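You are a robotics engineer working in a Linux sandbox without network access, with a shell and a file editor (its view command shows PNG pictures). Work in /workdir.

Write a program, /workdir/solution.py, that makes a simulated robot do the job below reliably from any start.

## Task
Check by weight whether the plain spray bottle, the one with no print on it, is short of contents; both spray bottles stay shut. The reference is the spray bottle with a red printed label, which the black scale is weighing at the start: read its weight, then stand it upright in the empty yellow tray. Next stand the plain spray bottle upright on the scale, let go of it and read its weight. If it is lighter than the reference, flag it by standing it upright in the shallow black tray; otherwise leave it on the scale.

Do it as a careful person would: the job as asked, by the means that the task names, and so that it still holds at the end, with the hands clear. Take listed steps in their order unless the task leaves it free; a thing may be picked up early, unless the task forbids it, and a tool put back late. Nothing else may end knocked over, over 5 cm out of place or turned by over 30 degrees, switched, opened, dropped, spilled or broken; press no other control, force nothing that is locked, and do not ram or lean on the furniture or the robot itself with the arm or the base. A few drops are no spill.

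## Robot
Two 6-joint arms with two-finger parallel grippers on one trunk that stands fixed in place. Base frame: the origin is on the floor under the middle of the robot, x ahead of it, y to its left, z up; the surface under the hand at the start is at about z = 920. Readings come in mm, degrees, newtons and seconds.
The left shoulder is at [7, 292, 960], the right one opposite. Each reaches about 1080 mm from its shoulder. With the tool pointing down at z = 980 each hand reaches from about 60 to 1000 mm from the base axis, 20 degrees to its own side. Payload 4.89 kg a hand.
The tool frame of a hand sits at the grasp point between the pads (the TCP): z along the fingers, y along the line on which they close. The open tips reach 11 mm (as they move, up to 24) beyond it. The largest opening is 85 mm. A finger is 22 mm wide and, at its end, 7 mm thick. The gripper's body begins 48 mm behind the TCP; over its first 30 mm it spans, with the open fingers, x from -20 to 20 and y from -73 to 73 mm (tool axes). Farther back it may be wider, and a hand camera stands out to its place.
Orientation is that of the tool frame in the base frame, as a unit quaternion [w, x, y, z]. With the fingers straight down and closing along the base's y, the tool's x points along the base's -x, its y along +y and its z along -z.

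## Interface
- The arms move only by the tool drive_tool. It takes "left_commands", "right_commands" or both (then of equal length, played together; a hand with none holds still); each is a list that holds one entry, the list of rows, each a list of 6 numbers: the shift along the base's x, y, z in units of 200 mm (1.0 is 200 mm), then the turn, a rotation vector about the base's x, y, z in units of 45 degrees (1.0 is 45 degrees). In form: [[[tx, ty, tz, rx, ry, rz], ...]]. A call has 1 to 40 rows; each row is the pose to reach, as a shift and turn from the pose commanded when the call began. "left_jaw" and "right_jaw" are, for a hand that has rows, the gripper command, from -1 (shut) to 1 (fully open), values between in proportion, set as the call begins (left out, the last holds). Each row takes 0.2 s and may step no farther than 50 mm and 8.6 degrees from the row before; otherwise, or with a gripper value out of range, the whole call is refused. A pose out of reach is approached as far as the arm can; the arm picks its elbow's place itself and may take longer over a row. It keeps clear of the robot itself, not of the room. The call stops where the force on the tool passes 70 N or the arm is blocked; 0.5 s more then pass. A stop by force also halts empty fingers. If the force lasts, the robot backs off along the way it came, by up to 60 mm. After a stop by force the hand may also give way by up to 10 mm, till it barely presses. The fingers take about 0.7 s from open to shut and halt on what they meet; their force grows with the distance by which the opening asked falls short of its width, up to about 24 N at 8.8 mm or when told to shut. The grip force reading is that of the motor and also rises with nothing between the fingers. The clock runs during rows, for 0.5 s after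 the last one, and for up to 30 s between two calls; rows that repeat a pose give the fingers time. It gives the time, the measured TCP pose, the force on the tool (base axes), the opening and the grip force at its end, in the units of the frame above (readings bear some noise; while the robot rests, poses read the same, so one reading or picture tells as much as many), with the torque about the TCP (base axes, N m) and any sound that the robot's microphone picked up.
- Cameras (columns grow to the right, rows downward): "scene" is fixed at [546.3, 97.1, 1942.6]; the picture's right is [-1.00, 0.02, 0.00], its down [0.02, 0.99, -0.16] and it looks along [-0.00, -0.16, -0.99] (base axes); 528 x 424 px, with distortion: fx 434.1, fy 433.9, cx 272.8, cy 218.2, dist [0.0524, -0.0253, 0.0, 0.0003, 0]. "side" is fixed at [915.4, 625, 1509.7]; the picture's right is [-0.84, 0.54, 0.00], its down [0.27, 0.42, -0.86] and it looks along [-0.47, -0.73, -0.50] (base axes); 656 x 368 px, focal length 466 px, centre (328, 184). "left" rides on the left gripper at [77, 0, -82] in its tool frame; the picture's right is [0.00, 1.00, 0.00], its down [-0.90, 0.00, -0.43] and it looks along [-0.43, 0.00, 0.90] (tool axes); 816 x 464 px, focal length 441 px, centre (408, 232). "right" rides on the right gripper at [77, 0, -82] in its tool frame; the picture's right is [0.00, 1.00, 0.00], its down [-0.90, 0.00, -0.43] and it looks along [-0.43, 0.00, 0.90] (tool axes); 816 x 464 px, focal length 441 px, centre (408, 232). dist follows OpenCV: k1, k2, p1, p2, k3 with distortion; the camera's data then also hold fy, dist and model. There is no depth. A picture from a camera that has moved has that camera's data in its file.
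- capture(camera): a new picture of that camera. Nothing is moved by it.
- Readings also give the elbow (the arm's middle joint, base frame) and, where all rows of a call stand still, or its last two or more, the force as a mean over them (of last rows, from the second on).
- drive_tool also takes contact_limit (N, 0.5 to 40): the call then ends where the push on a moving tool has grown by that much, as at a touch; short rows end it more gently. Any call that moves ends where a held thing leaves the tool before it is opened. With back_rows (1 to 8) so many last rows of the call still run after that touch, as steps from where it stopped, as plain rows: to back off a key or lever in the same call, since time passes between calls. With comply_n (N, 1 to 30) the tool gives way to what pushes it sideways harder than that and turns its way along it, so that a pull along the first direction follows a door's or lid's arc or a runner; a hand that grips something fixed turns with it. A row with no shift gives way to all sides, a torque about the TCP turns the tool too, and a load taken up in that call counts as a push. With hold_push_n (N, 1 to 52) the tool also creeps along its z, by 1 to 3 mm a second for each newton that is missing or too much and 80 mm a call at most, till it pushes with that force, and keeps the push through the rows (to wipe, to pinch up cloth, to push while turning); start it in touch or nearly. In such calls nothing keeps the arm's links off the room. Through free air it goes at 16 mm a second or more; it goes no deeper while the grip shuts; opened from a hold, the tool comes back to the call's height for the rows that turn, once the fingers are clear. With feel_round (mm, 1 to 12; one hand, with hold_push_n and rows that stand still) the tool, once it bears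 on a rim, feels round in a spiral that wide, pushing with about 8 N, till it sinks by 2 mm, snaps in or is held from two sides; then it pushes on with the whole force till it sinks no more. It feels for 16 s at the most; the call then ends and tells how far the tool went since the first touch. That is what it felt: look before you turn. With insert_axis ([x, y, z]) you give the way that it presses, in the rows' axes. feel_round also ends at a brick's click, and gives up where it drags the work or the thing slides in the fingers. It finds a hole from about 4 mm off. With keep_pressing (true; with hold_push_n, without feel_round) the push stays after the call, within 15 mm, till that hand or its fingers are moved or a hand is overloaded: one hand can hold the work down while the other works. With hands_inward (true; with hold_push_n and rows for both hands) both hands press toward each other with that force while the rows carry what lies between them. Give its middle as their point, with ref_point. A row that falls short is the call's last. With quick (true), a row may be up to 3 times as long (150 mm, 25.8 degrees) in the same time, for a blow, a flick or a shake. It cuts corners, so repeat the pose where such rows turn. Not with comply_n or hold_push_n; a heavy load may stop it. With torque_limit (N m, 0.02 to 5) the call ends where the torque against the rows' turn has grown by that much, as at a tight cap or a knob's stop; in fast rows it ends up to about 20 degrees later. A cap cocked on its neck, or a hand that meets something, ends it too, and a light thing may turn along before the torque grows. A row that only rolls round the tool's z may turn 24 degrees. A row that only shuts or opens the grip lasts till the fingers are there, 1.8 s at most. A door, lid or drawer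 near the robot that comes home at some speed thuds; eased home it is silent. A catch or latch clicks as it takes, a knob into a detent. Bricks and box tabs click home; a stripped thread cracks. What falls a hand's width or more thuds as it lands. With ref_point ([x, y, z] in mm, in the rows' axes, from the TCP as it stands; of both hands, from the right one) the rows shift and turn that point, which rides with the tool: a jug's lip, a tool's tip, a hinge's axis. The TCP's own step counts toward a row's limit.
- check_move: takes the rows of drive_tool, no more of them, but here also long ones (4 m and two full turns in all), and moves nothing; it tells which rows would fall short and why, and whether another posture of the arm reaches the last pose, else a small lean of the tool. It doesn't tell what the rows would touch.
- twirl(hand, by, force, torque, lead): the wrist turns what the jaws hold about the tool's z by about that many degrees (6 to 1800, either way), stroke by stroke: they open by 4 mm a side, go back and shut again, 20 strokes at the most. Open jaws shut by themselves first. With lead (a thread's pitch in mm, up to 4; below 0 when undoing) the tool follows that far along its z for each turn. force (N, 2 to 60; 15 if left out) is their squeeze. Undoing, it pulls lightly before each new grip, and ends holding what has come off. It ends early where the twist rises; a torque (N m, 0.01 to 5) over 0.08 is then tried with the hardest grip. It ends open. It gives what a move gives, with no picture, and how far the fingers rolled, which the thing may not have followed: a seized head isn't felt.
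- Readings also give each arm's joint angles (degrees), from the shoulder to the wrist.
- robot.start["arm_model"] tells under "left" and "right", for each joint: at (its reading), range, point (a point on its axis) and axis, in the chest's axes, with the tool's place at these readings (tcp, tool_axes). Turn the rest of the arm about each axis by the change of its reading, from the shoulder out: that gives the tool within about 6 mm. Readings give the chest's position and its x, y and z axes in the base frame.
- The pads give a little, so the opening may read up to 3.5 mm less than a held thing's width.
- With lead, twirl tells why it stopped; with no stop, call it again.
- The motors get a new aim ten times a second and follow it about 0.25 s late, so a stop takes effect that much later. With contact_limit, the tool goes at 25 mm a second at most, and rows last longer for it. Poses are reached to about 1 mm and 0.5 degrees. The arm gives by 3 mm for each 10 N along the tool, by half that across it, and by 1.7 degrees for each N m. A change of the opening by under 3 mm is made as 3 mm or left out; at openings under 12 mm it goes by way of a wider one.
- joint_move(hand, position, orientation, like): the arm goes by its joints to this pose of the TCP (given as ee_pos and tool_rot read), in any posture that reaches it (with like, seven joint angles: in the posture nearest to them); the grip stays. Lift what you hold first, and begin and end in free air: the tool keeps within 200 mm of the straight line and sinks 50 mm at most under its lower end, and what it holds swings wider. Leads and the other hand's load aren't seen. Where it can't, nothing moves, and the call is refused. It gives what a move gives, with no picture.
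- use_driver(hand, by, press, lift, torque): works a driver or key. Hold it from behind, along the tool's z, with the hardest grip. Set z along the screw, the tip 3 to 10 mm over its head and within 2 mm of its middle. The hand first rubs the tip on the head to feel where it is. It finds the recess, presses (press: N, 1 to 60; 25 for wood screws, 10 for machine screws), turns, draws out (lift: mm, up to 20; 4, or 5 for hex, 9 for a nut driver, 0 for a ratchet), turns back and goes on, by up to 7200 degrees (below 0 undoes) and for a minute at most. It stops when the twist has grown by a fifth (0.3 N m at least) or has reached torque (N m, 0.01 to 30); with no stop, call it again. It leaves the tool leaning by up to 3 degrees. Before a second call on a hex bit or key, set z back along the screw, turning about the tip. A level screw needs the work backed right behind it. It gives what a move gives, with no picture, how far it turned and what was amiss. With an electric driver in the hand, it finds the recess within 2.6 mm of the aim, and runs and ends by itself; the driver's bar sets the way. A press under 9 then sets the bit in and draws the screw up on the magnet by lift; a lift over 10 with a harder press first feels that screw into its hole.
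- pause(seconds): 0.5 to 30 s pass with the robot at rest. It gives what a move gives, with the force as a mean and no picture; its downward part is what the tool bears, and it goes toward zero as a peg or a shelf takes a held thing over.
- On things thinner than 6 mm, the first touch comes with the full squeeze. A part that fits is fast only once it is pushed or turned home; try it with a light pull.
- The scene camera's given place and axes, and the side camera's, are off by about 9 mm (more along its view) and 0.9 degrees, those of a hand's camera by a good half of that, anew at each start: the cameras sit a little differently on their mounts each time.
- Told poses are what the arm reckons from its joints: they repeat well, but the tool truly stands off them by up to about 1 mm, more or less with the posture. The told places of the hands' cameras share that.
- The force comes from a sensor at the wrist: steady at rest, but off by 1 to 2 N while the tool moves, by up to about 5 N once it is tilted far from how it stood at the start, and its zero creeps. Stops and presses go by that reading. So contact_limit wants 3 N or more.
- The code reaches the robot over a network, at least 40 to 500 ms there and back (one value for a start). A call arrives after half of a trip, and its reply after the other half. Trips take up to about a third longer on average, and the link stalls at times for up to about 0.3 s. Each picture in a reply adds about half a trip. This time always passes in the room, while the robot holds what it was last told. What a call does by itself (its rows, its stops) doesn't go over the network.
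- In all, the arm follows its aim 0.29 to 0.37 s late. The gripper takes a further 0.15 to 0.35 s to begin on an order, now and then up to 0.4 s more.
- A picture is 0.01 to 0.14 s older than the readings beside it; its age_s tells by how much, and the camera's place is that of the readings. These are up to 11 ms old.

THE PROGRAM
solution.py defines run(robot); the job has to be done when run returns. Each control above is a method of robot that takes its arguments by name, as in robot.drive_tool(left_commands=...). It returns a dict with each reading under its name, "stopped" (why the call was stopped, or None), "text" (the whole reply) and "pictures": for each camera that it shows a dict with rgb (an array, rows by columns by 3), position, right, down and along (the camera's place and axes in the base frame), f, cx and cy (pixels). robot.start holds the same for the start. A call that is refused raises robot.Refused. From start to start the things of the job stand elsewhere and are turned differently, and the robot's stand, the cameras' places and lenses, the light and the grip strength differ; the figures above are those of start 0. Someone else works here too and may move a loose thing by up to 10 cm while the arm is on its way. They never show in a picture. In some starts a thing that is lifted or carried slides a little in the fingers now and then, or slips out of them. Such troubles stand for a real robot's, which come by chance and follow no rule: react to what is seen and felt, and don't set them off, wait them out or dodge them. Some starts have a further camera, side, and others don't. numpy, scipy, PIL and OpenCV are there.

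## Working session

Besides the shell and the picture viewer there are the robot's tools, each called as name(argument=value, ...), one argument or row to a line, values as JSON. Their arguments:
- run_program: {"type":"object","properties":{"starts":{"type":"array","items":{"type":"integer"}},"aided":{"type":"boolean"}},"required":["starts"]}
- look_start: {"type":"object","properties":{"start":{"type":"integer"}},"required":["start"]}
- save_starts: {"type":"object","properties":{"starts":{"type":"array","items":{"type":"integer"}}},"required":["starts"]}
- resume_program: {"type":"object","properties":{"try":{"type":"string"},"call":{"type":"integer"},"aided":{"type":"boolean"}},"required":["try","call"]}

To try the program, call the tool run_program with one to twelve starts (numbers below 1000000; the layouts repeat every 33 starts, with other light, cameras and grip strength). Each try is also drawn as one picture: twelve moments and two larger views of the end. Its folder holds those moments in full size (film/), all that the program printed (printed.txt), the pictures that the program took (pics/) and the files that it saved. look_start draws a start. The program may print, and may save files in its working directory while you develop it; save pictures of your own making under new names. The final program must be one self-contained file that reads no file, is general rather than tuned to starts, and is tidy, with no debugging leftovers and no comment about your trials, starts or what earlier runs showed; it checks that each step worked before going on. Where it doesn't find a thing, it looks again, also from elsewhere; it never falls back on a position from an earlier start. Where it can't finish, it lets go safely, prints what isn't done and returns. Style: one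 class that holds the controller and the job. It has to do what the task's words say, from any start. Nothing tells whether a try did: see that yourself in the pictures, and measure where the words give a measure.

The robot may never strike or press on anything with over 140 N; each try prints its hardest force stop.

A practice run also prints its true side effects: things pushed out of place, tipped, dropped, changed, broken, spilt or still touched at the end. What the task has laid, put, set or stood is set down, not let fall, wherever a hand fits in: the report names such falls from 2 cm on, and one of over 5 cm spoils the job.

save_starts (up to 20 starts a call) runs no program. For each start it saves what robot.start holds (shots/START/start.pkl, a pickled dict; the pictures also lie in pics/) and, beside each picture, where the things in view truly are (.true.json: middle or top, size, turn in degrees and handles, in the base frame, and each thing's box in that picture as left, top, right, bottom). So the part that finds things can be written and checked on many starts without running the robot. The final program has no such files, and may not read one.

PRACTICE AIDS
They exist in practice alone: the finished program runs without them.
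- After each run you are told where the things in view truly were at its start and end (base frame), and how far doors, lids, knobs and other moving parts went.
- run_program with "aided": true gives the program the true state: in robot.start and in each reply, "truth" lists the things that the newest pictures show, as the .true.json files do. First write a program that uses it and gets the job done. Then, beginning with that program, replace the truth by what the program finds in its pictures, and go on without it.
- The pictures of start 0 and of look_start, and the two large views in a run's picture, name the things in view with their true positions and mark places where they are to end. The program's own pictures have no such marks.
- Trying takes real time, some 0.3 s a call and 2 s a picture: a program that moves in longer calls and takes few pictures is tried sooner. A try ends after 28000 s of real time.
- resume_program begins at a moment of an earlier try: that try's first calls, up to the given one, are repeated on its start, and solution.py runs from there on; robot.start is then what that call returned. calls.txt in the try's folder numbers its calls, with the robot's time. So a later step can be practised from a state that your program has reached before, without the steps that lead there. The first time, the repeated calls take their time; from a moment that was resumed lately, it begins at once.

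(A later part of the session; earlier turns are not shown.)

run_program(
  starts=[21,28,2],
  aided=true,
)

```text
start 21: the program ran to its end; ended at 205 s after 120 calls; force stops 0; side effects: none; picture: runs/011_start21/film.png
truly, at the start (base frame, mm): labelled spray bottle middle [559.0, -124.0, 1049.0], turned -90.0 degrees; finished parts tray top [510.0, 384.0, 925.0], turned 180.0 degrees; plain spray bottle middle [783.0, 66.0, 1034.0], turned -98.0 degrees; draining tray top [529.0, 88.0, 925.0], turned 84.0 degrees; spray head middle [558.0, -101.0, 1083.0], turned -90.0 degrees; labelled spray bottle trigger middle [558.0, -77.0, 1184.0], turned to -0.0 degrees (shut 0.0, open 20.0); bench scale tare button middle [454.0, -183.0, 941.0], slid to -0.0 (shut 0.0, open 2.0); bench scale middle [540.0, -129.0, 930.0], turned -90.0 degrees; long paper towel middle [570.0, -181.0, 924.0], its own corners [[438.0, 53.0, 923.0], [418.0, -406.0, 923.0], [702.0, -417.0, 923.0], [722.0, 44.0, 923.0]], 100% lying open; silicone mat middle [566.0, -184.0, 921.0], its own corners [[421.0, 70.0, 921.0], [403.0, -426.0, 921.0], [711.0, -437.0, 921.0], [728.0, 59.0, 921.0]], 100% lying open; wrapped printer print key middle [723.0, -234.0, 993.0], slid to -0.0 (shut 0.0, open 2.0); wrapped printer arm key middle [726.0, -255.0, 993.0], slid to -0.0 (shut 0.0, open 2.0); wrapped printer confirm key middle [728.0, -275.0, 993.0], slid to -0.0 (shut 0.0, open 2.0); creased paper towel middle [574.0, -362.0, 928.0], its own corners [[470.0, -295.0, 923.0], [529.0, -480.0, 929.0], [679.0, -427.0, 923.0], [623.0, -248.0, 928.0]], 96% lying open; wrapped printer hood middle [841.0, -152.0, 1316.0], turned to -0.0 degrees (shut 0.0, open 84.0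); finished parts tray middle [510.0, 384.0, 933.0], turned 180.0 degrees
truly, at the end (base frame, mm): labelled spray bottle middle [511.0, 384.0, 1037.0], turned -45.0 degrees; finished parts tray top [511.0, 383.0, 925.0], turned 180.0 degrees; plain spray bottle middle [529.0, 87.0, 1037.0], turned -60.0 degrees; bench scale pan top [558.0, -129.0, 939.0], turned -90.0 degrees; draining tray top [529.0, 88.0, 925.0], turned 84.0 degrees; spray head middle [518.0, 106.0, 1071.0], turned -60.0 degrees; plain spray bottle trigger middle [507.0, 125.0, 1172.0], turned to -0.0 degrees (shut 0.0, open 20.0); labelled spray bottle trigger middle [480.0, 416.0, 1172.0], turned to -0.0 degrees (shut 0.0, open 20.0); spray head middle [495.0, 400.0, 1071.0], turned -45.0 degrees; draining tray middle [529.0, 88.0, 932.0], turned 84.0 degrees; bench scale middle [540.0, -129.0, 930.0], turned -90.0 degrees; bench scale tare button middle [454.0, -183.0, 941.0], slid to -0.0 (shut 0.0, open 2.0); stained paper towel middle [552.0, 260.0, 922.0], its own corners [[425.0, 407.0, 922.0], [410.0, 127.0, 923.0], [679.0, 113.0, 923.0], [694.0, 393.0, 923.0]], 100% lying open; wrapped printer hood middle [841.0, -152.0, 1316.0], turned to -0.0 degrees (shut 0.0, open 84.0)
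truly, parts that move: labelled spray bottle trigger turns from 0 (shut) to 20 (open) degrees: -0 at the start, -0 to -0 on the way, -0 at the end; bench scale tare button slides from 0 (shut) to 2 (open) mm: -0 at the start, -0 to -0 on the way, -0 at the end; wrapped printer print key slides from 0 (shut) to 2 (open) mm: -0 at the start, -0 to -0 on the way, -0 at the end; wrapped printer arm key slides from 0 (shut) to 2 (open) mm: -0 at the start, -0 to -0 on the way, -0 at the end; wrapped printer confirm key slides from 0 (shut) to 2 (open) mm: -0 at the start, -0 to -0 on the way, -0 at the end; wrapped printer hood turns from 0 (shut) to 84 (open) degrees: -0 at the start, -0 to -0 on the way, -0 at the end; plain spray bottle trigger turns from 0 (shut) to 20 (open) degrees: -0 at the start, -0 to -0 on the way, -0 at the end

start 28: the program ran to its end; ended at 439 s after 326 calls; force stops 0; side effects: none; picture: runs/011_start28/film.png
truly, at the start (base frame, mm): labelled spray bottle middle [458.0, -276.0, 1049.0], turned -91.0 degrees; finished parts tray top [409.0, 248.0, 925.0], turned -83.0 degrees; plain spray bottle middle [683.0, -84.0, 1034.0], turned -98.0 degrees; draining tray top [423.0, -39.0, 925.0], turned -159.0 degrees; spray head middle [458.0, -253.0, 1083.0], turned -91.0 degrees; labelled spray bottle trigger middle [458.0, -229.0, 1184.0], turned to -0.0 degrees (shut 0.0, open 20.0); wrapped printer hood middle [741.0, -302.0, 1316.0], turned to -0.0 degrees (shut 0.0, open 84.0); wrapped printer print key middle [623.0, -384.0, 993.0], slid to -0.0 (shut 0.0, open 2.0); spray head middle [686.0, -62.0, 1068.0], turned -98.0 degrees; wrapped printer arm key middle [626.0, -404.0, 993.0], slid to -0.0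 (shut 0.0, open 2.0); wrapped printer confirm key middle [628.0, -425.0, 993.0], slid to -0.0 (shut 0.0, open 2.0); bench scale middle [440.0, -280.0, 930.0], turned -90.0 degrees; silicone mat middle [468.0, 153.0, 921.0], its own corners [[320.0, 393.0, 921.0], [304.0, -76.0, 921.0], [616.0, -87.0, 921.0], [632.0, 382.0, 921.0]], 100% lying open; stained paper towel middle [452.0, 110.0, 923.0], its own corners [[325.0, 257.0, 923.0], [310.0, -22.0, 923.0], [579.0, -37.0, 923.0], [594.0, 243.0, 923.0]], 100% lying open; long paper towel middle [470.0, -331.0, 923.0], its own corners [[338.0, -94.0, 923.0], [319.0, -557.0, 923.0], [604.0, -568.0, 923.0], [622.0, -106.0, 923.0]], 100% lying open; silicone mat middle [466.0, -334.0, 921.0], its own corners [[321.0, -79.0, 921.0], [304.0, -577.0, 921.0], [611.0, -588.0, 921.0], [629.0, -90.0, 921.0]], 100% lying open
truly, at the end (base frame, mm): labelled spray bottle middle [415.0, 244.0, 1037.0], turned -45.0 degrees; finished parts tray top [411.0, 246.0, 925.0], turned -83.0 degrees; plain spray bottle middle [425.0, -35.0, 1037.0], turned -67.0 degrees; bench scale pan top [458.0, -280.0, 939.0], turned -90.0 degrees; draining tray top [426.0, -36.0, 925.0], turned -160.0 degrees; spray head middle [416.0, -14.0, 1071.0], turned -67.0 degrees; plain spray bottle trigger middle [407.0, 6.0, 1172.0], turned to -0.0 degrees (shut 0.0, open 20.0); labelled spray bottle trigger middle [384.0, 276.0, 1172.0], turned to -0.0 degrees (shut 0.0, open 20.0); spray head middle [399.0, 260.0, 1071.0], turned -45.0 degrees; draining tray middle [426.0, -36.0, 932.0], turned -160.0 degrees; stained paper towel middle [452.0, 110.0, 923.0], its own corners [[325.0, 257.0, 923.0], [310.0, -22.0, 923.0], [580.0, -37.0, 923.0],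 [594.0, 243.0, 923.0]], 100% lying open; bench scale middle [440.0, -280.0, 930.0], turned -90.0 degrees; bench scale tare button middle [354.0, -335.0, 941.0], slid to -0.0 (shut 0.0, open 2.0); silicone mat middle [468.0, 153.0, 921.0], its own corners [[320.0, 393.0, 921.0], [304.0, -76.0, 921.0], [616.0, -87.0, 921.0], [632.0, 382.0, 921.0]], 100% lying open
truly, parts that move: labelled spray bottle trigger turns from 0 (shut) to 20 (open) degrees: -0 at the start, -0 to -0 on the way, -0 at the end; wrapped printer hood turns from 0 (shut) to 84 (open) degrees: -0 at the start, -0 to -0 on the way, -0 at the end; wrapped printer print key slides from 0 (shut) to 2 (open) mm: -0 at the start, -0 to -0 on the way, -0 at the end; wrapped printer arm key slides from 0 (shut) to 2 (open) mm: -0 at the start, -0 to -0 on the way, -0 at the end; wrapped printer confirm key slides from 0 (shut) to 2 (open) mm: -0 at the start, -0 to -0 on the way, -0 at the end; plain spray bottle trigger turns from 0 (shut) to 20 (open) degrees: -0 at the start, -0 to -0 on the way, -0 at the end; bench scale tare button slides from 0 (shut) to 2 (open) mm: -0 at the start, -0 to -0 on the way, -0 at the end

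start 2: the program ran to its end; ended at 182 s after 119 calls; force stops 0; side effects: none; picture: runs/011_start2/film.png
truly, at the start (base frame, mm): labelled spray bottle middle [608.0, -227.0, 1049.0], turned -90.0 degrees; finished parts tray top [577.0, 231.0, 925.0], turned -168.0 degrees; plain spray bottle middle [833.0, -34.0, 1034.0], turned -98.0 degrees; bench scale pan top [608.0, -230.0, 939.0], turned -90.0 degrees; draining tray top [569.0, -29.0, 925.0], turned -94.0 degrees; spray head middle [608.0, -204.0, 1083.0], turned -90.0 degrees; labelled spray bottle trigger middle [608.0, -180.0, 1184.0], turned to -0.0 degrees (shut 0.0, open 20.0); bench scale tare button middle [504.0, -285.0, 941.0], slid to -0.0 (shut 0.0, open 2.0); bench scale middle [590.0, -230.0, 930.0], turned -90.0 degrees; silicone mat middle [616.0, -284.0, 921.0], its own corners [[471.0, -30.0, 921.0], [454.0, -528.0, 921.0], [761.0, -537.0, 921.0], [779.0, -40.0, 921.0]], 100% lying open; long paper towel middle [620.0, -281.0, 923.0], its own corners [[488.0, -44.0, 922.0], [468.0, -507.0, 923.0], [753.0, -518.0, 923.0], [772.0, -56.0, 923.0]], 100% lying open; creased paper towel middle [625.0, -463.0, 928.0], its own corners [[520.0, -398.0, 923.0], [579.0, -580.0, 929.0], [729.0, -527.0, 923.0], [673.0, -350.0, 929.0]], 96% lying open; wrapped printer print key middle [773.0, -334.0, 993.0], slid to -0.0 (shut 0.0, open 2.0); wrapped printer arm key middle [776.0, -354.0, 993.0], slid to -0.0 (shut 0.0, open 2.0); wrapped printer confirm key middle [778.0, -375.0, 993.0], slid to -0.0 (shut 0.0, open 2.0); draining tray middle [569.0, -29.0, 932.0], turned -94.0 degrees
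truly, at the end (base frame, mm): labelled spray bottle middle [578.0, 228.0, 1037.0], turned -55.0 degrees; finished parts tray top [576.0, 230.0, 925.0], turned -168.0 degrees; plain spray bottle middle [569.0, -31.0, 1037.0], turned -70.0 degrees; bench scale pan top [608.0, -230.0, 939.0], turned -90.0 degrees; draining tray top [569.0, -29.0, 925.0], turned -94.0 degrees; spray head middle [562.0, -10.0, 1071.0], turned -70.0 degrees; plain spray bottle trigger middle [554.0, 11.0, 1172.0], turned to -0.0 degrees (shut 0.0, open 20.0); spray head middle [565.0, 247.0, 1071.0], turned -55.0 degrees; labelled spray bottle trigger middle [553.0, 265.0, 1172.0], turned to -0.0 degrees (shut 0.0, open 20.0); draining tray middle [569.0, -29.0, 932.0], turned -94.0 degrees; bench scale middle [590.0, -230.0, 930.0], turned -90.0 degrees; bench scale tare button middle [504.0, -285.0, 941.0], slid to -0.0 (shut 0.0, open 2.0); stained paper towel middle [603.0, 167.0, 923.0], its own corners [[474.0, 311.0, 923.0], [464.0, 32.0, 923.0], [734.0, 24.0, 923.0], [737.0, 303.0, 923.0]], 100% lying open
truly, parts that move: labelled spray bottle trigger turns from 0 (shut) to 20 (open) degrees: -0 at the start, -0 to -0 on the way, -0 at the end; bench scale tare button slides from 0 (shut) to 2 (open) mm: -0 at the start, -0 to -0 on the way, -0 at the end; wrapped printer print key slides from 0 (shut) to 2 (open) mm: -0 at the start, -0 to -0 on the way, -0 at the end; wrapped printer arm key slides from 0 (shut) to 2 (open) mm: -0 at the start, -0 to -0 on the way, -0 at the end; wrapped printer confirm key slides from 0 (shut) to 2 (open) mm: -0 at the start, -0 to -0 on the way, -0 at the end; wrapped printer hood turns from 0 (shut) to 84 (open) degrees: -0 at the start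, -0 to -0 on the way, -0 at the end; plain spray bottle trigger turns from 0 (shut) to 20 (open) degrees: -0 at the start, -0 to -0 on the way, -0 at the end
```

```bash
cd /workdir; ls; ls runs | tail -20; cat dev/show.sh; wc dev/part1.py dev/part2.py dev/suffix.py
```

```text
dev
pics
runs
shots
solution.py
start0
005_start33
005_start4
006_start0
006_start33
007_start0
007_start33
009_start1
009_start17
009_start21
009_start27
009_start28
009_start32
010_start17
010_start21
010_start27
010_start28
010_start32
011_start2
011_start21
011_start28
for d in $(ls -d /workdir/runs/* | tail -$1); do basename $d; cat $d/log.txt | cut -c1-${2:-130} | head -${3:-25}; done
  329  2208 16130 dev/part1.py
  390  1994 18677 dev/part2.py
   54   418  3561 dev/suffix.py
  773  4620 38368 total
```

```bash
cd /workdir; cat dev/part1.py
```

```text
"""Weighs the plain spray bottle against the labelled one, and flags it if it is lighter.

The right hand carries the bottles by their red collars, from the side, so that the spray head overhangs a finger.
The left hand only lends its camera, to watch the place where a bottle is being set down.
Lengths are in mm and angles in degrees. A pose is (x, y, z, heading): of a bottle, its foot and where its nozzle
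points; of a tray or the scale, the middle of the surface that bears a bottle and the way of its long side.
"""
from types import SimpleNamespace

import cv2
import numpy as np
from scipy import ndimage, optimize
from scipy.spatial.transform import Rotation

UP = np.array([0.0, 0.0, 1.0])
SHOULDER = np.array([60.0, -420.0])     # the right arm's first axis
CAMERA = np.array([77.0, 0.0, -81.0])   # a hand camera in its tool frame
CAMERA_TILT = 25.5
BENCH_Z = 924
CARRY_Z = 975                           # a carried bottle's foot
TRAVEL_Z = 1290                         # an empty hand passes over the bottles
GRIP_HEIGHT = 218                       # above the foot: high on the collar, under the spray head
OPENING = 54                            # the finger still fits between collar and trigger

REFERENCE, PLAIN = "labelled bottle", "plain bottle"
SCALE, YELLOW_TRAY, BLACK_TRAY = "scale", "yellow tray", "black tray"
FLATS = {
    SCALE: SimpleNamespace(colour="dark", size=(220, 170), corner=18, flare=2, base=933, top=939, floor=938.5,
                           middle=(18, 0, 0), room=(70, 73), sure=0.55),
    YELLOW_TRAY: SimpleNamespace(colour="yellow", size=(200, 160), corner=10, flare=5, base=923, top=942, floor=926.5,
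                                 middle=(0, 0, 0), room=(90, 70), sure=0.7),
    BLACK_TRAY: SimpleNamespace(colour="dark", size=(170, 160), corner=10, flare=5, base=923, top=940, floor=926.5,
                                middle=(0, 0, 0), room=(72, 72), sure=0.7),
}
DISPLAY = SimpleNamespace(along=-86, width=61, height=25)
DIGITS = """
@DIGITS@
"""


# Geometry

def way(heading):
    """The level unit vector of a heading."""
    return np.array([np.cos(np.radians(heading)), np.sin(np.radians(heading)), 0.0])


def bearing(vector):
    return np.degrees(np.arctan2(vector[1], vector[0]))


def wrap(angle):
    return (angle + 180) % 360 - 180


def apart(a, b):
    """The level distance between two places."""
    return float(np.hypot(a[0] - b[0], a[1] - b[1]))


def aim(heading, dip):
    """The tool pointing along a heading and dipped below level, its fingers closing sideways."""
    forward = np.cos(np.radians(dip)) * way(heading) - np.sin(np.radians(dip)) * UP
    left = way(heading + 90)
    return Rotation.from_matrix(np.column_stack([np.cross(left, forward), left, forward]))


def axes(pose):
    return np.array([way(pose[3]), way(pose[3] + 90), UP])


def placed(points, pose):
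    """Points of a thing's own frame in the base frame."""
    return pose[:3] + np.asarray(points, float) @ axes(pose)


def drum(radius, low, high):
    return np.array([radius * way(turn) + z * UP for turn in range(0, 360, 18) for z in (low, high)])


def slab(outline, near, far):
    return np.array([(u, v, z) for u, z in outline for v in (near, far)], float)


def flat_shape(kind, margin=0):
    """The corners of the scale's or a tray's outer shape."""
    flat = FLATS[kind]
    ring = np.array([way(quarter + turn) for quarter in range(0, 360, 90) for turn in (1, 30, 60, 89)])
    corners = np.sign(ring) * (np.array([*flat.size, 0]) / 2 - flat.corner)
    return np.vstack([corners + (flat.corner + margin) * ring + (flat.top - flat.floor) * UP,
                      corners + (flat.corner + margin - flat.flare) * ring + (flat.base - flat.floor) * UP])


# The sprayer as convex parts, with whether each is red: collar, trigger and nozzle; neck, stem and head.
CHEEK = ((32, 245), (51, 245), (47.5, 269.5), (34, 269.5))
SPRAYER = (
    (drum(16.1, 203.5, 223.3), True),
    (slab(CHEEK, 10, 11), True),
    (slab(CHEEK, -11, -10), True),
    (slab(((32, 243.5), (52, 237), (51, 249), (32, 247)), -10, 10), True),
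    (slab(((40, 241), (53, 238), (59.5, 218), (52.5, 218)), -5, 5), True),
    (slab(((52.5, 218), (59.5, 218), (72, 200), (69.5, 196.5)), -5, 5), True),
    (slab(((56, 255), (70, 255), (70, 269.5), (56, 269.5)), -7.5, 7.5), True),
    (drum(19, 190, 203.5), False),
    (drum(11.3, 223.3, 241), False),
    (slab(((-11, 241), (12, 241), (32, 246), (32, 274), (-7, 274), (-23, 258)), -10, 10), False),
    (slab(((32, 247), (56, 250), (56, 274), (32, 274)), -10, 10), False),
)
COLLAR = (0, 0, 213)
BOTTLE_BULK = (np.vstack([drum(46, -3, 140), drum(25, 140, 225)]),
               slab(((-26, 200), (78, 190), (78, 278), (-26, 278)), -15, 15))
# A wide open finger, from its inner face: its bulk, and its edges with the side on which they are lighter.
FINGER = np.array([(x, y, z) for x in (-12, 12) for y, z in ((-0.5, 12), (8.5, 12), (-0.5, -28), (9, -8), (22, -28))])
FINGER_EDGES = (((-11, 0, 6), (-11, 0, -16), 0), ((-7, 0, 10), (7, 0, 10), 0), ((11, 1, 10), (11, 6, 10), 0),
                ((11, 1.3, 8), (11, 1.3, -20), 1), ((11, 7.6, 0), (11, 7.6, -20), -1))


# Pictures

def project(pic, points):
    """The pixels at which a picture shows these points."""
    rays = np.asarray(points, float) - pic["position"]
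    depth = np.maximum(rays @ pic["along"], 5.0)
    return np.stack([pic["cx"] + pic["f"] * (rays @ pic["right"]) / depth,
                     pic["cy"] + pic["f"] * (rays @ pic["down"]) / depth], -1)


def at_height(pic, pixel, z):
    """Where the ray of a pixel meets a level."""
    ray = pic["f"] * pic["along"] + (pixel[0] - pic["cx"]) * pic["right"] + (pixel[1] - pic["cy"]) * pic["down"]
    return pic["position"] + ray * (z - pic["position"][2]) / min(ray[2], -1e-6)


def sample(image, pixels):
    return ndimage.map_coordinates(image, [pixels[..., 1], pixels[..., 0]], order=1)


def fill(canvas, pixels, value):
    hull = cv2.convexHull(np.round(np.clip(pixels, -2000, 3000) * 16).astype(np.int32))
    cv2.fillConvexPoly(canvas, hull, value, cv2.LINE_8, 4)


def colour_maps(rgb):
    """How light each pixel is, and how surely (0 to 1) it is red, yellow or dark."""
    rgb = rgb.astype(np.float32)
    r, g, b = np.moveaxis(rgb, 2, 0)
    red = (r - np.maximum(g, b) - np.maximum(g - b, 0)) / (r + 15)
    smooth = cv2.GaussianBlur(rgb, (0, 0), 0.8)
    least = smooth.min(2)
    white = np.median(smooth[least >= np.percentile(least, 92)], 0)
    r, g, b = np.moveaxis(smooth / np.maximum(white, 20), 2, 0)
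    yellow = (g - b - abs(r - g)) / (g + 0.08)
    return dict(grey=rgb.mean(2), red=np.clip((red - 0.2) / 0.25, 0, 1), yellow=np.clip((yellow - 0.12) / 0.14, 0, 1),
                dark=np.clip((0.62 - np.maximum(r, g)) / 0.2, 0, 1))


def unhidden(pic, shapes=()):
    """1 where neither the camera's own fingers nor these convex shapes lie in the picture."""
    seen = np.ones_like(pic["grey"])
    finger = FINGER + (0, pic["opening"] / 2, 13 * (1 - (pic["opening"] / 86) ** 2))
    for shape in [pic["tcp"] + pic["tool"].apply(finger * (1, side, 1)) for side in (-1, 1)] + list(shapes):
        fill(seen, project(pic, shape), 0)
    return seen


def climb(score, start, steps, rounds):
    """The nearest peak of a score, searched from these first steps."""
    simplex = np.eye(len(steps) + 1, len(steps), -1)
    found = optimize.minimize(lambda amounts: -score(start + amounts @ steps), simplex[0], method="Nelder-Mead",
                              options=dict(initial_simplex=simplex, maxfev=rounds, xatol=0.02, fatol=1e-3))
    return start + found.x @ steps


def mount_error(pics):
    """How far a hand camera sits off its told place, in the tool frame, from where it shows the open fingers."""
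    pic = pics[0]
    points, normals, signs = [], [], []
    for side in (-1, 1):
        for a, b, sign in FINGER_EDGES:
            line = (np.linspace(a, b, 10) + (0, pic["opening"] / 2, 0)) * (1, side, 1)
            line = pic["tcp"] + pic["tool"].apply(line)
            du, dv = np.diff(project(pic, line[[0, -1]]), axis=0)[0]
            normal = np.array([dv, -du]) / np.hypot(du, dv)
            points += list(line)
            normals += [normal * np.copysign(1, normal[0] * side)] * 10
            signs += [sign] * 10
    points, normals, signs = np.array(points), np.array(normals), np.array(signs)
    lights = [cv2.GaussianBlur(np.log(each["grey"] + 12), (0, 0), 1.0) for each in pics]
    error = np.zeros(3)
    for span, count, reach in (((15, 15, 22), 25, 3), ((2, 2, 2), 11, 2), ((0.5, 0.5, 0.5), 7, 1.5)):
        tried = error + np.stack(np.meshgrid(*np.linspace(-np.array(span), span, count).T), -1).reshape(-1, 3)
        pixels = project(pic, points - pic["tool"].apply(tried)[:, None])
        contrast = 0
        for light in lights:
            step = sample(light, pixels + reach * normals) - sample(light, pixels - reach * normals)
            contrast = contrast + np.tanh(4 * np.where(signs, signs * step, abs(step))).mean(1)
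        error = tried[contrast.argmax()]
    return error


def find_flat(pic, kind, hiding=(), near=None):
    """The likeliest pose of the scale or a tray, and how well it fits (up to 1)."""
    flat = FLATS[kind]
    seen, colour = unhidden(pic, hiding), pic[flat.colour]
    low, high = ((200, -700), (1000, 750)) if near is None else (near[:2] - 280, near[:2] + 280)
    x, y = np.meshgrid(np.arange(low[0], high[0], 5.0), np.arange(low[1], high[1], 5.0))
    pixels = project(pic, np.stack([x, y, np.full_like(x, (flat.base + flat.top) / 2)], -1))
    known, shown = sample(seen, pixels), sample(seen * colour, pixels)
    around = np.stack(np.meshgrid(*[np.arange(-160, 161, 5.0)] * 2), -1)
    quality, pose = -np.inf, None
    for heading in range(0, 360 if kind == SCALE else 180, 6):
        u, v = around @ way(heading)[:2], around @ way(heading + 90)[:2]
        out = np.maximum(abs(u) - flat.size[0] / 2, abs(v) - flat.size[1] / 2)
        zones = [(out < -4, 1), ((out < -4) & (out > -22), 0.5), ((out > 4) & (out < 20), -1)]
        if kind == SCALE:
            out = np.maximum(abs(u - DISPLAY.along) - DISPLAY.height / 2, abs(v) - DISPLAY.width / 2)
            zones += [(out < -2, -1), ((out > 3) & (out < 12), 1.5)]
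        score = 0
        for zone, weight in zones:
            area, share = (cv2.filter2D(image, -1, np.float32(zone / zone.sum()), borderType=cv2.BORDER_CONSTANT)
                           for image in (known, shown))
            score = score + weight * (2 * share - area) / np.maximum(area, 0.6)
        score /= sum(abs(weight) for _, weight in zones)
        best = score.argmax()
        if score.flat[best] > quality:
            quality, pose = score.flat[best], np.array([x.flat[best], y.flat[best], flat.floor, heading])
    gain, shape = seen * (2 * colour - 1), flat_shape(kind)

    def cover(pose):
        drawn = np.zeros(seen.shape, np.uint8)
        fill(drawn, project(pic, placed(shape, pose)), 1)
        return cv2.sumElems(cv2.bitwise_and(gain, gain, mask=drawn))[0] / 1000

    for size in (5, -2):
        pose = climb(cover, pose, size * np.array([(1, 0, 0, 0), (0, 1, 0, 0), (0, 0, 0, 0.6)]), 80)
    return pose, quality


def fit_bottle(pic, guess, turns=(-12, 0, 12), heights=(0,), whole=False):
    """The bottle's pose near a guess that best explains the red in a picture, and how well (up to 1).

    With whole, red parts that lie out of sight count against it.
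    """
    corners = np.vstack([part for part, _ in SPRAYER])
    ends = np.cumsum([len(part) for part, _ in SPRAYER])[:-1]
    middles = np.array([part.mean(0) for part, _ in SPRAYER])
    ray = placed(COLLAR, guess) - pic["position"]
    zoom = 2 * max(ray @ pic["along"], 60) / pic["f"]
    outline = project(pic, placed(corners, guess)) * zoom
    origin = outline.min(0) - 80
    size = np.minimum(outline.max(0) + 80 - origin, 700).astype(int)
    window = np.array([[zoom, 0, -origin[0]], [0, zoom, -origin[1]]])
    seen, red = (cv2.warpAffine(image, window, size) for image in (unhidden(pic), pic["red"]))
    gain = seen * (2 * red - 1)

    def draw(pose):
        parts = np.split(project(pic, placed(corners, pose)) * zoom - origin, ends)
        drawn = np.zeros(seen.shape, np.uint8)
        for k in np.argsort(-np.linalg.norm(placed(middles, pose) - pic["position"], axis=1)):
            fill(drawn, parts[k], int(SPRAYER[k][1]))
        return drawn

    def cover(pose):
        return gain[draw(pose) > 0].sum() / 4000 - 0.0007 * (pose[2] - guess[2]) ** 2

    ray /= np.linalg.norm(ray)
    side = way(bearing(ray) + 90)
    steps = np.array([(*2 * ray, 0), (*side, 0), (*np.cross(side, ray), 0), (0, 0, 0, 2.5)])
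    pose = max((climb(cover, guess + (0, 0, height, turn), 5 * steps, 60) for turn in turns for height in heights),
               key=cover)
    for size in (2, -1):
        pose = climb(cover, pose, size * steps, 100)
    drawn = draw(pose)
    nearby = cv2.dilate(drawn, np.ones((31, 31), np.uint8))
    expected = drawn if whole else seen * drawn
    return pose, 2 * (seen * red * drawn).sum() / max((expected + seen * red * nearby).sum(), 3500)


def find_bottles(pic, floor_at):
    """The poses of the standing bottles in a picture taken from above; any red patch may be a collar."""
    _, _, stats, middles = cv2.connectedComponentsWithStats(np.uint8(pic["red"] > 0.5))
    found = []
    for area, pixel in zip(stats[1:, cv2.CC_STAT_AREA], middles[1:]):
        spot = at_height(pic, pixel, BENCH_Z + COLLAR[2])
        true_area = area * ((spot - pic["position"]) @ pic["along"] / pic["f"]) ** 2
        if 200 < spot[0] < 1100 and abs(spot[1]) < 800 and 200 < true_area < 2500:
            guess = np.array([*at_height(pic, pixel, floor_at(spot) + COLLAR[2])[:2], floor_at(spot), 0])
            found.append(fit_bottle(pic, guess, turns=range(0, 360, 30), whole=True))
    return [pose for pose, quality in sorted(found, key=lambda each: -each[1]) if quality > 0.72]


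def display_ink(pic, scale):
    """The scale's display squared up at 4 pixels a mm, 1 where it is inked; None if it isn't seen whole."""
    across, along = np.meshgrid(np.arange(-220, 220) / 4, np.arange(-130, 130) / 4)
    spots = np.stack([DISPLAY.along - along, -across, np.zeros_like(along)], -1)
    patch = sample(pic["grey"], project(pic, placed(spots, scale)))
    light = cv2.threshold(patch.astype(np.uint8), 0, 1, cv2.THRESH_OTSU)[1]
    for outline in cv2.findContours(light, cv2.RETR_LIST, cv2.CHAIN_APPROX_SIMPLE)[0]:
        middle, (width, height), angle = cv2.minAreaRect(outline)
        if width < height:
            width, height, angle = height, width, angle + 90
        if abs(width / 4 - DISPLAY.width) < 6 and abs(height / 4 - DISPLAY.height) < 4:
            c, s, _ = way((angle + 90) % 180 - 90)
            u, v = np.meshgrid(np.linspace(-0.5, 0.5, 244) * width, np.linspace(-0.5, 0.5, 100) * height)
            face = sample(patch, np.stack([u * c - v * s, u * s + v * c], -1) + middle)
            ink, ground = np.percentile(face[8:-8, 8:-8], (2, 70))
            return np.clip((ground - face) / max(ground - ink, 10), 0, 1).astype(np.float32)
    return None


def read_display(pic, scale):
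    """The grams that the scale shows (centred, before a "g"), or None if they can't be made out for sure."""
    ink = display_ink(pic, scale)
    if ink is None:
        return None
    marks = np.array([[".-+*#".index(mark) for mark in row] for row in DIGITS.split()], np.float32)
    glyphs = [cv2.resize(marks[digit::10], (44, 60), interpolation=cv2.INTER_CUBIC) for digit in range(10)]
    margin = 8 + np.argmax(ink[12:70, 8:].max(0) > 0.6)
    count = int(np.clip(round(4 - margin / 22), 1, 3))
    grams = 0
    for place in range(count):
        left = round(85 + 44.3 * (place - count / 2))
        cell = ink[6:76, left - 7:left + 51]
        fits = np.array([cv2.matchTemplate(cell, glyph, cv2.TM_CCOEFF_NORMED).max() for glyph in glyphs])
        second, best = np.sort(fits)[-2:]
        if best < 0.8 or best - second < 0.03:
            return None
        grams = 10 * grams + int(fits.argmax())
    return grams
```

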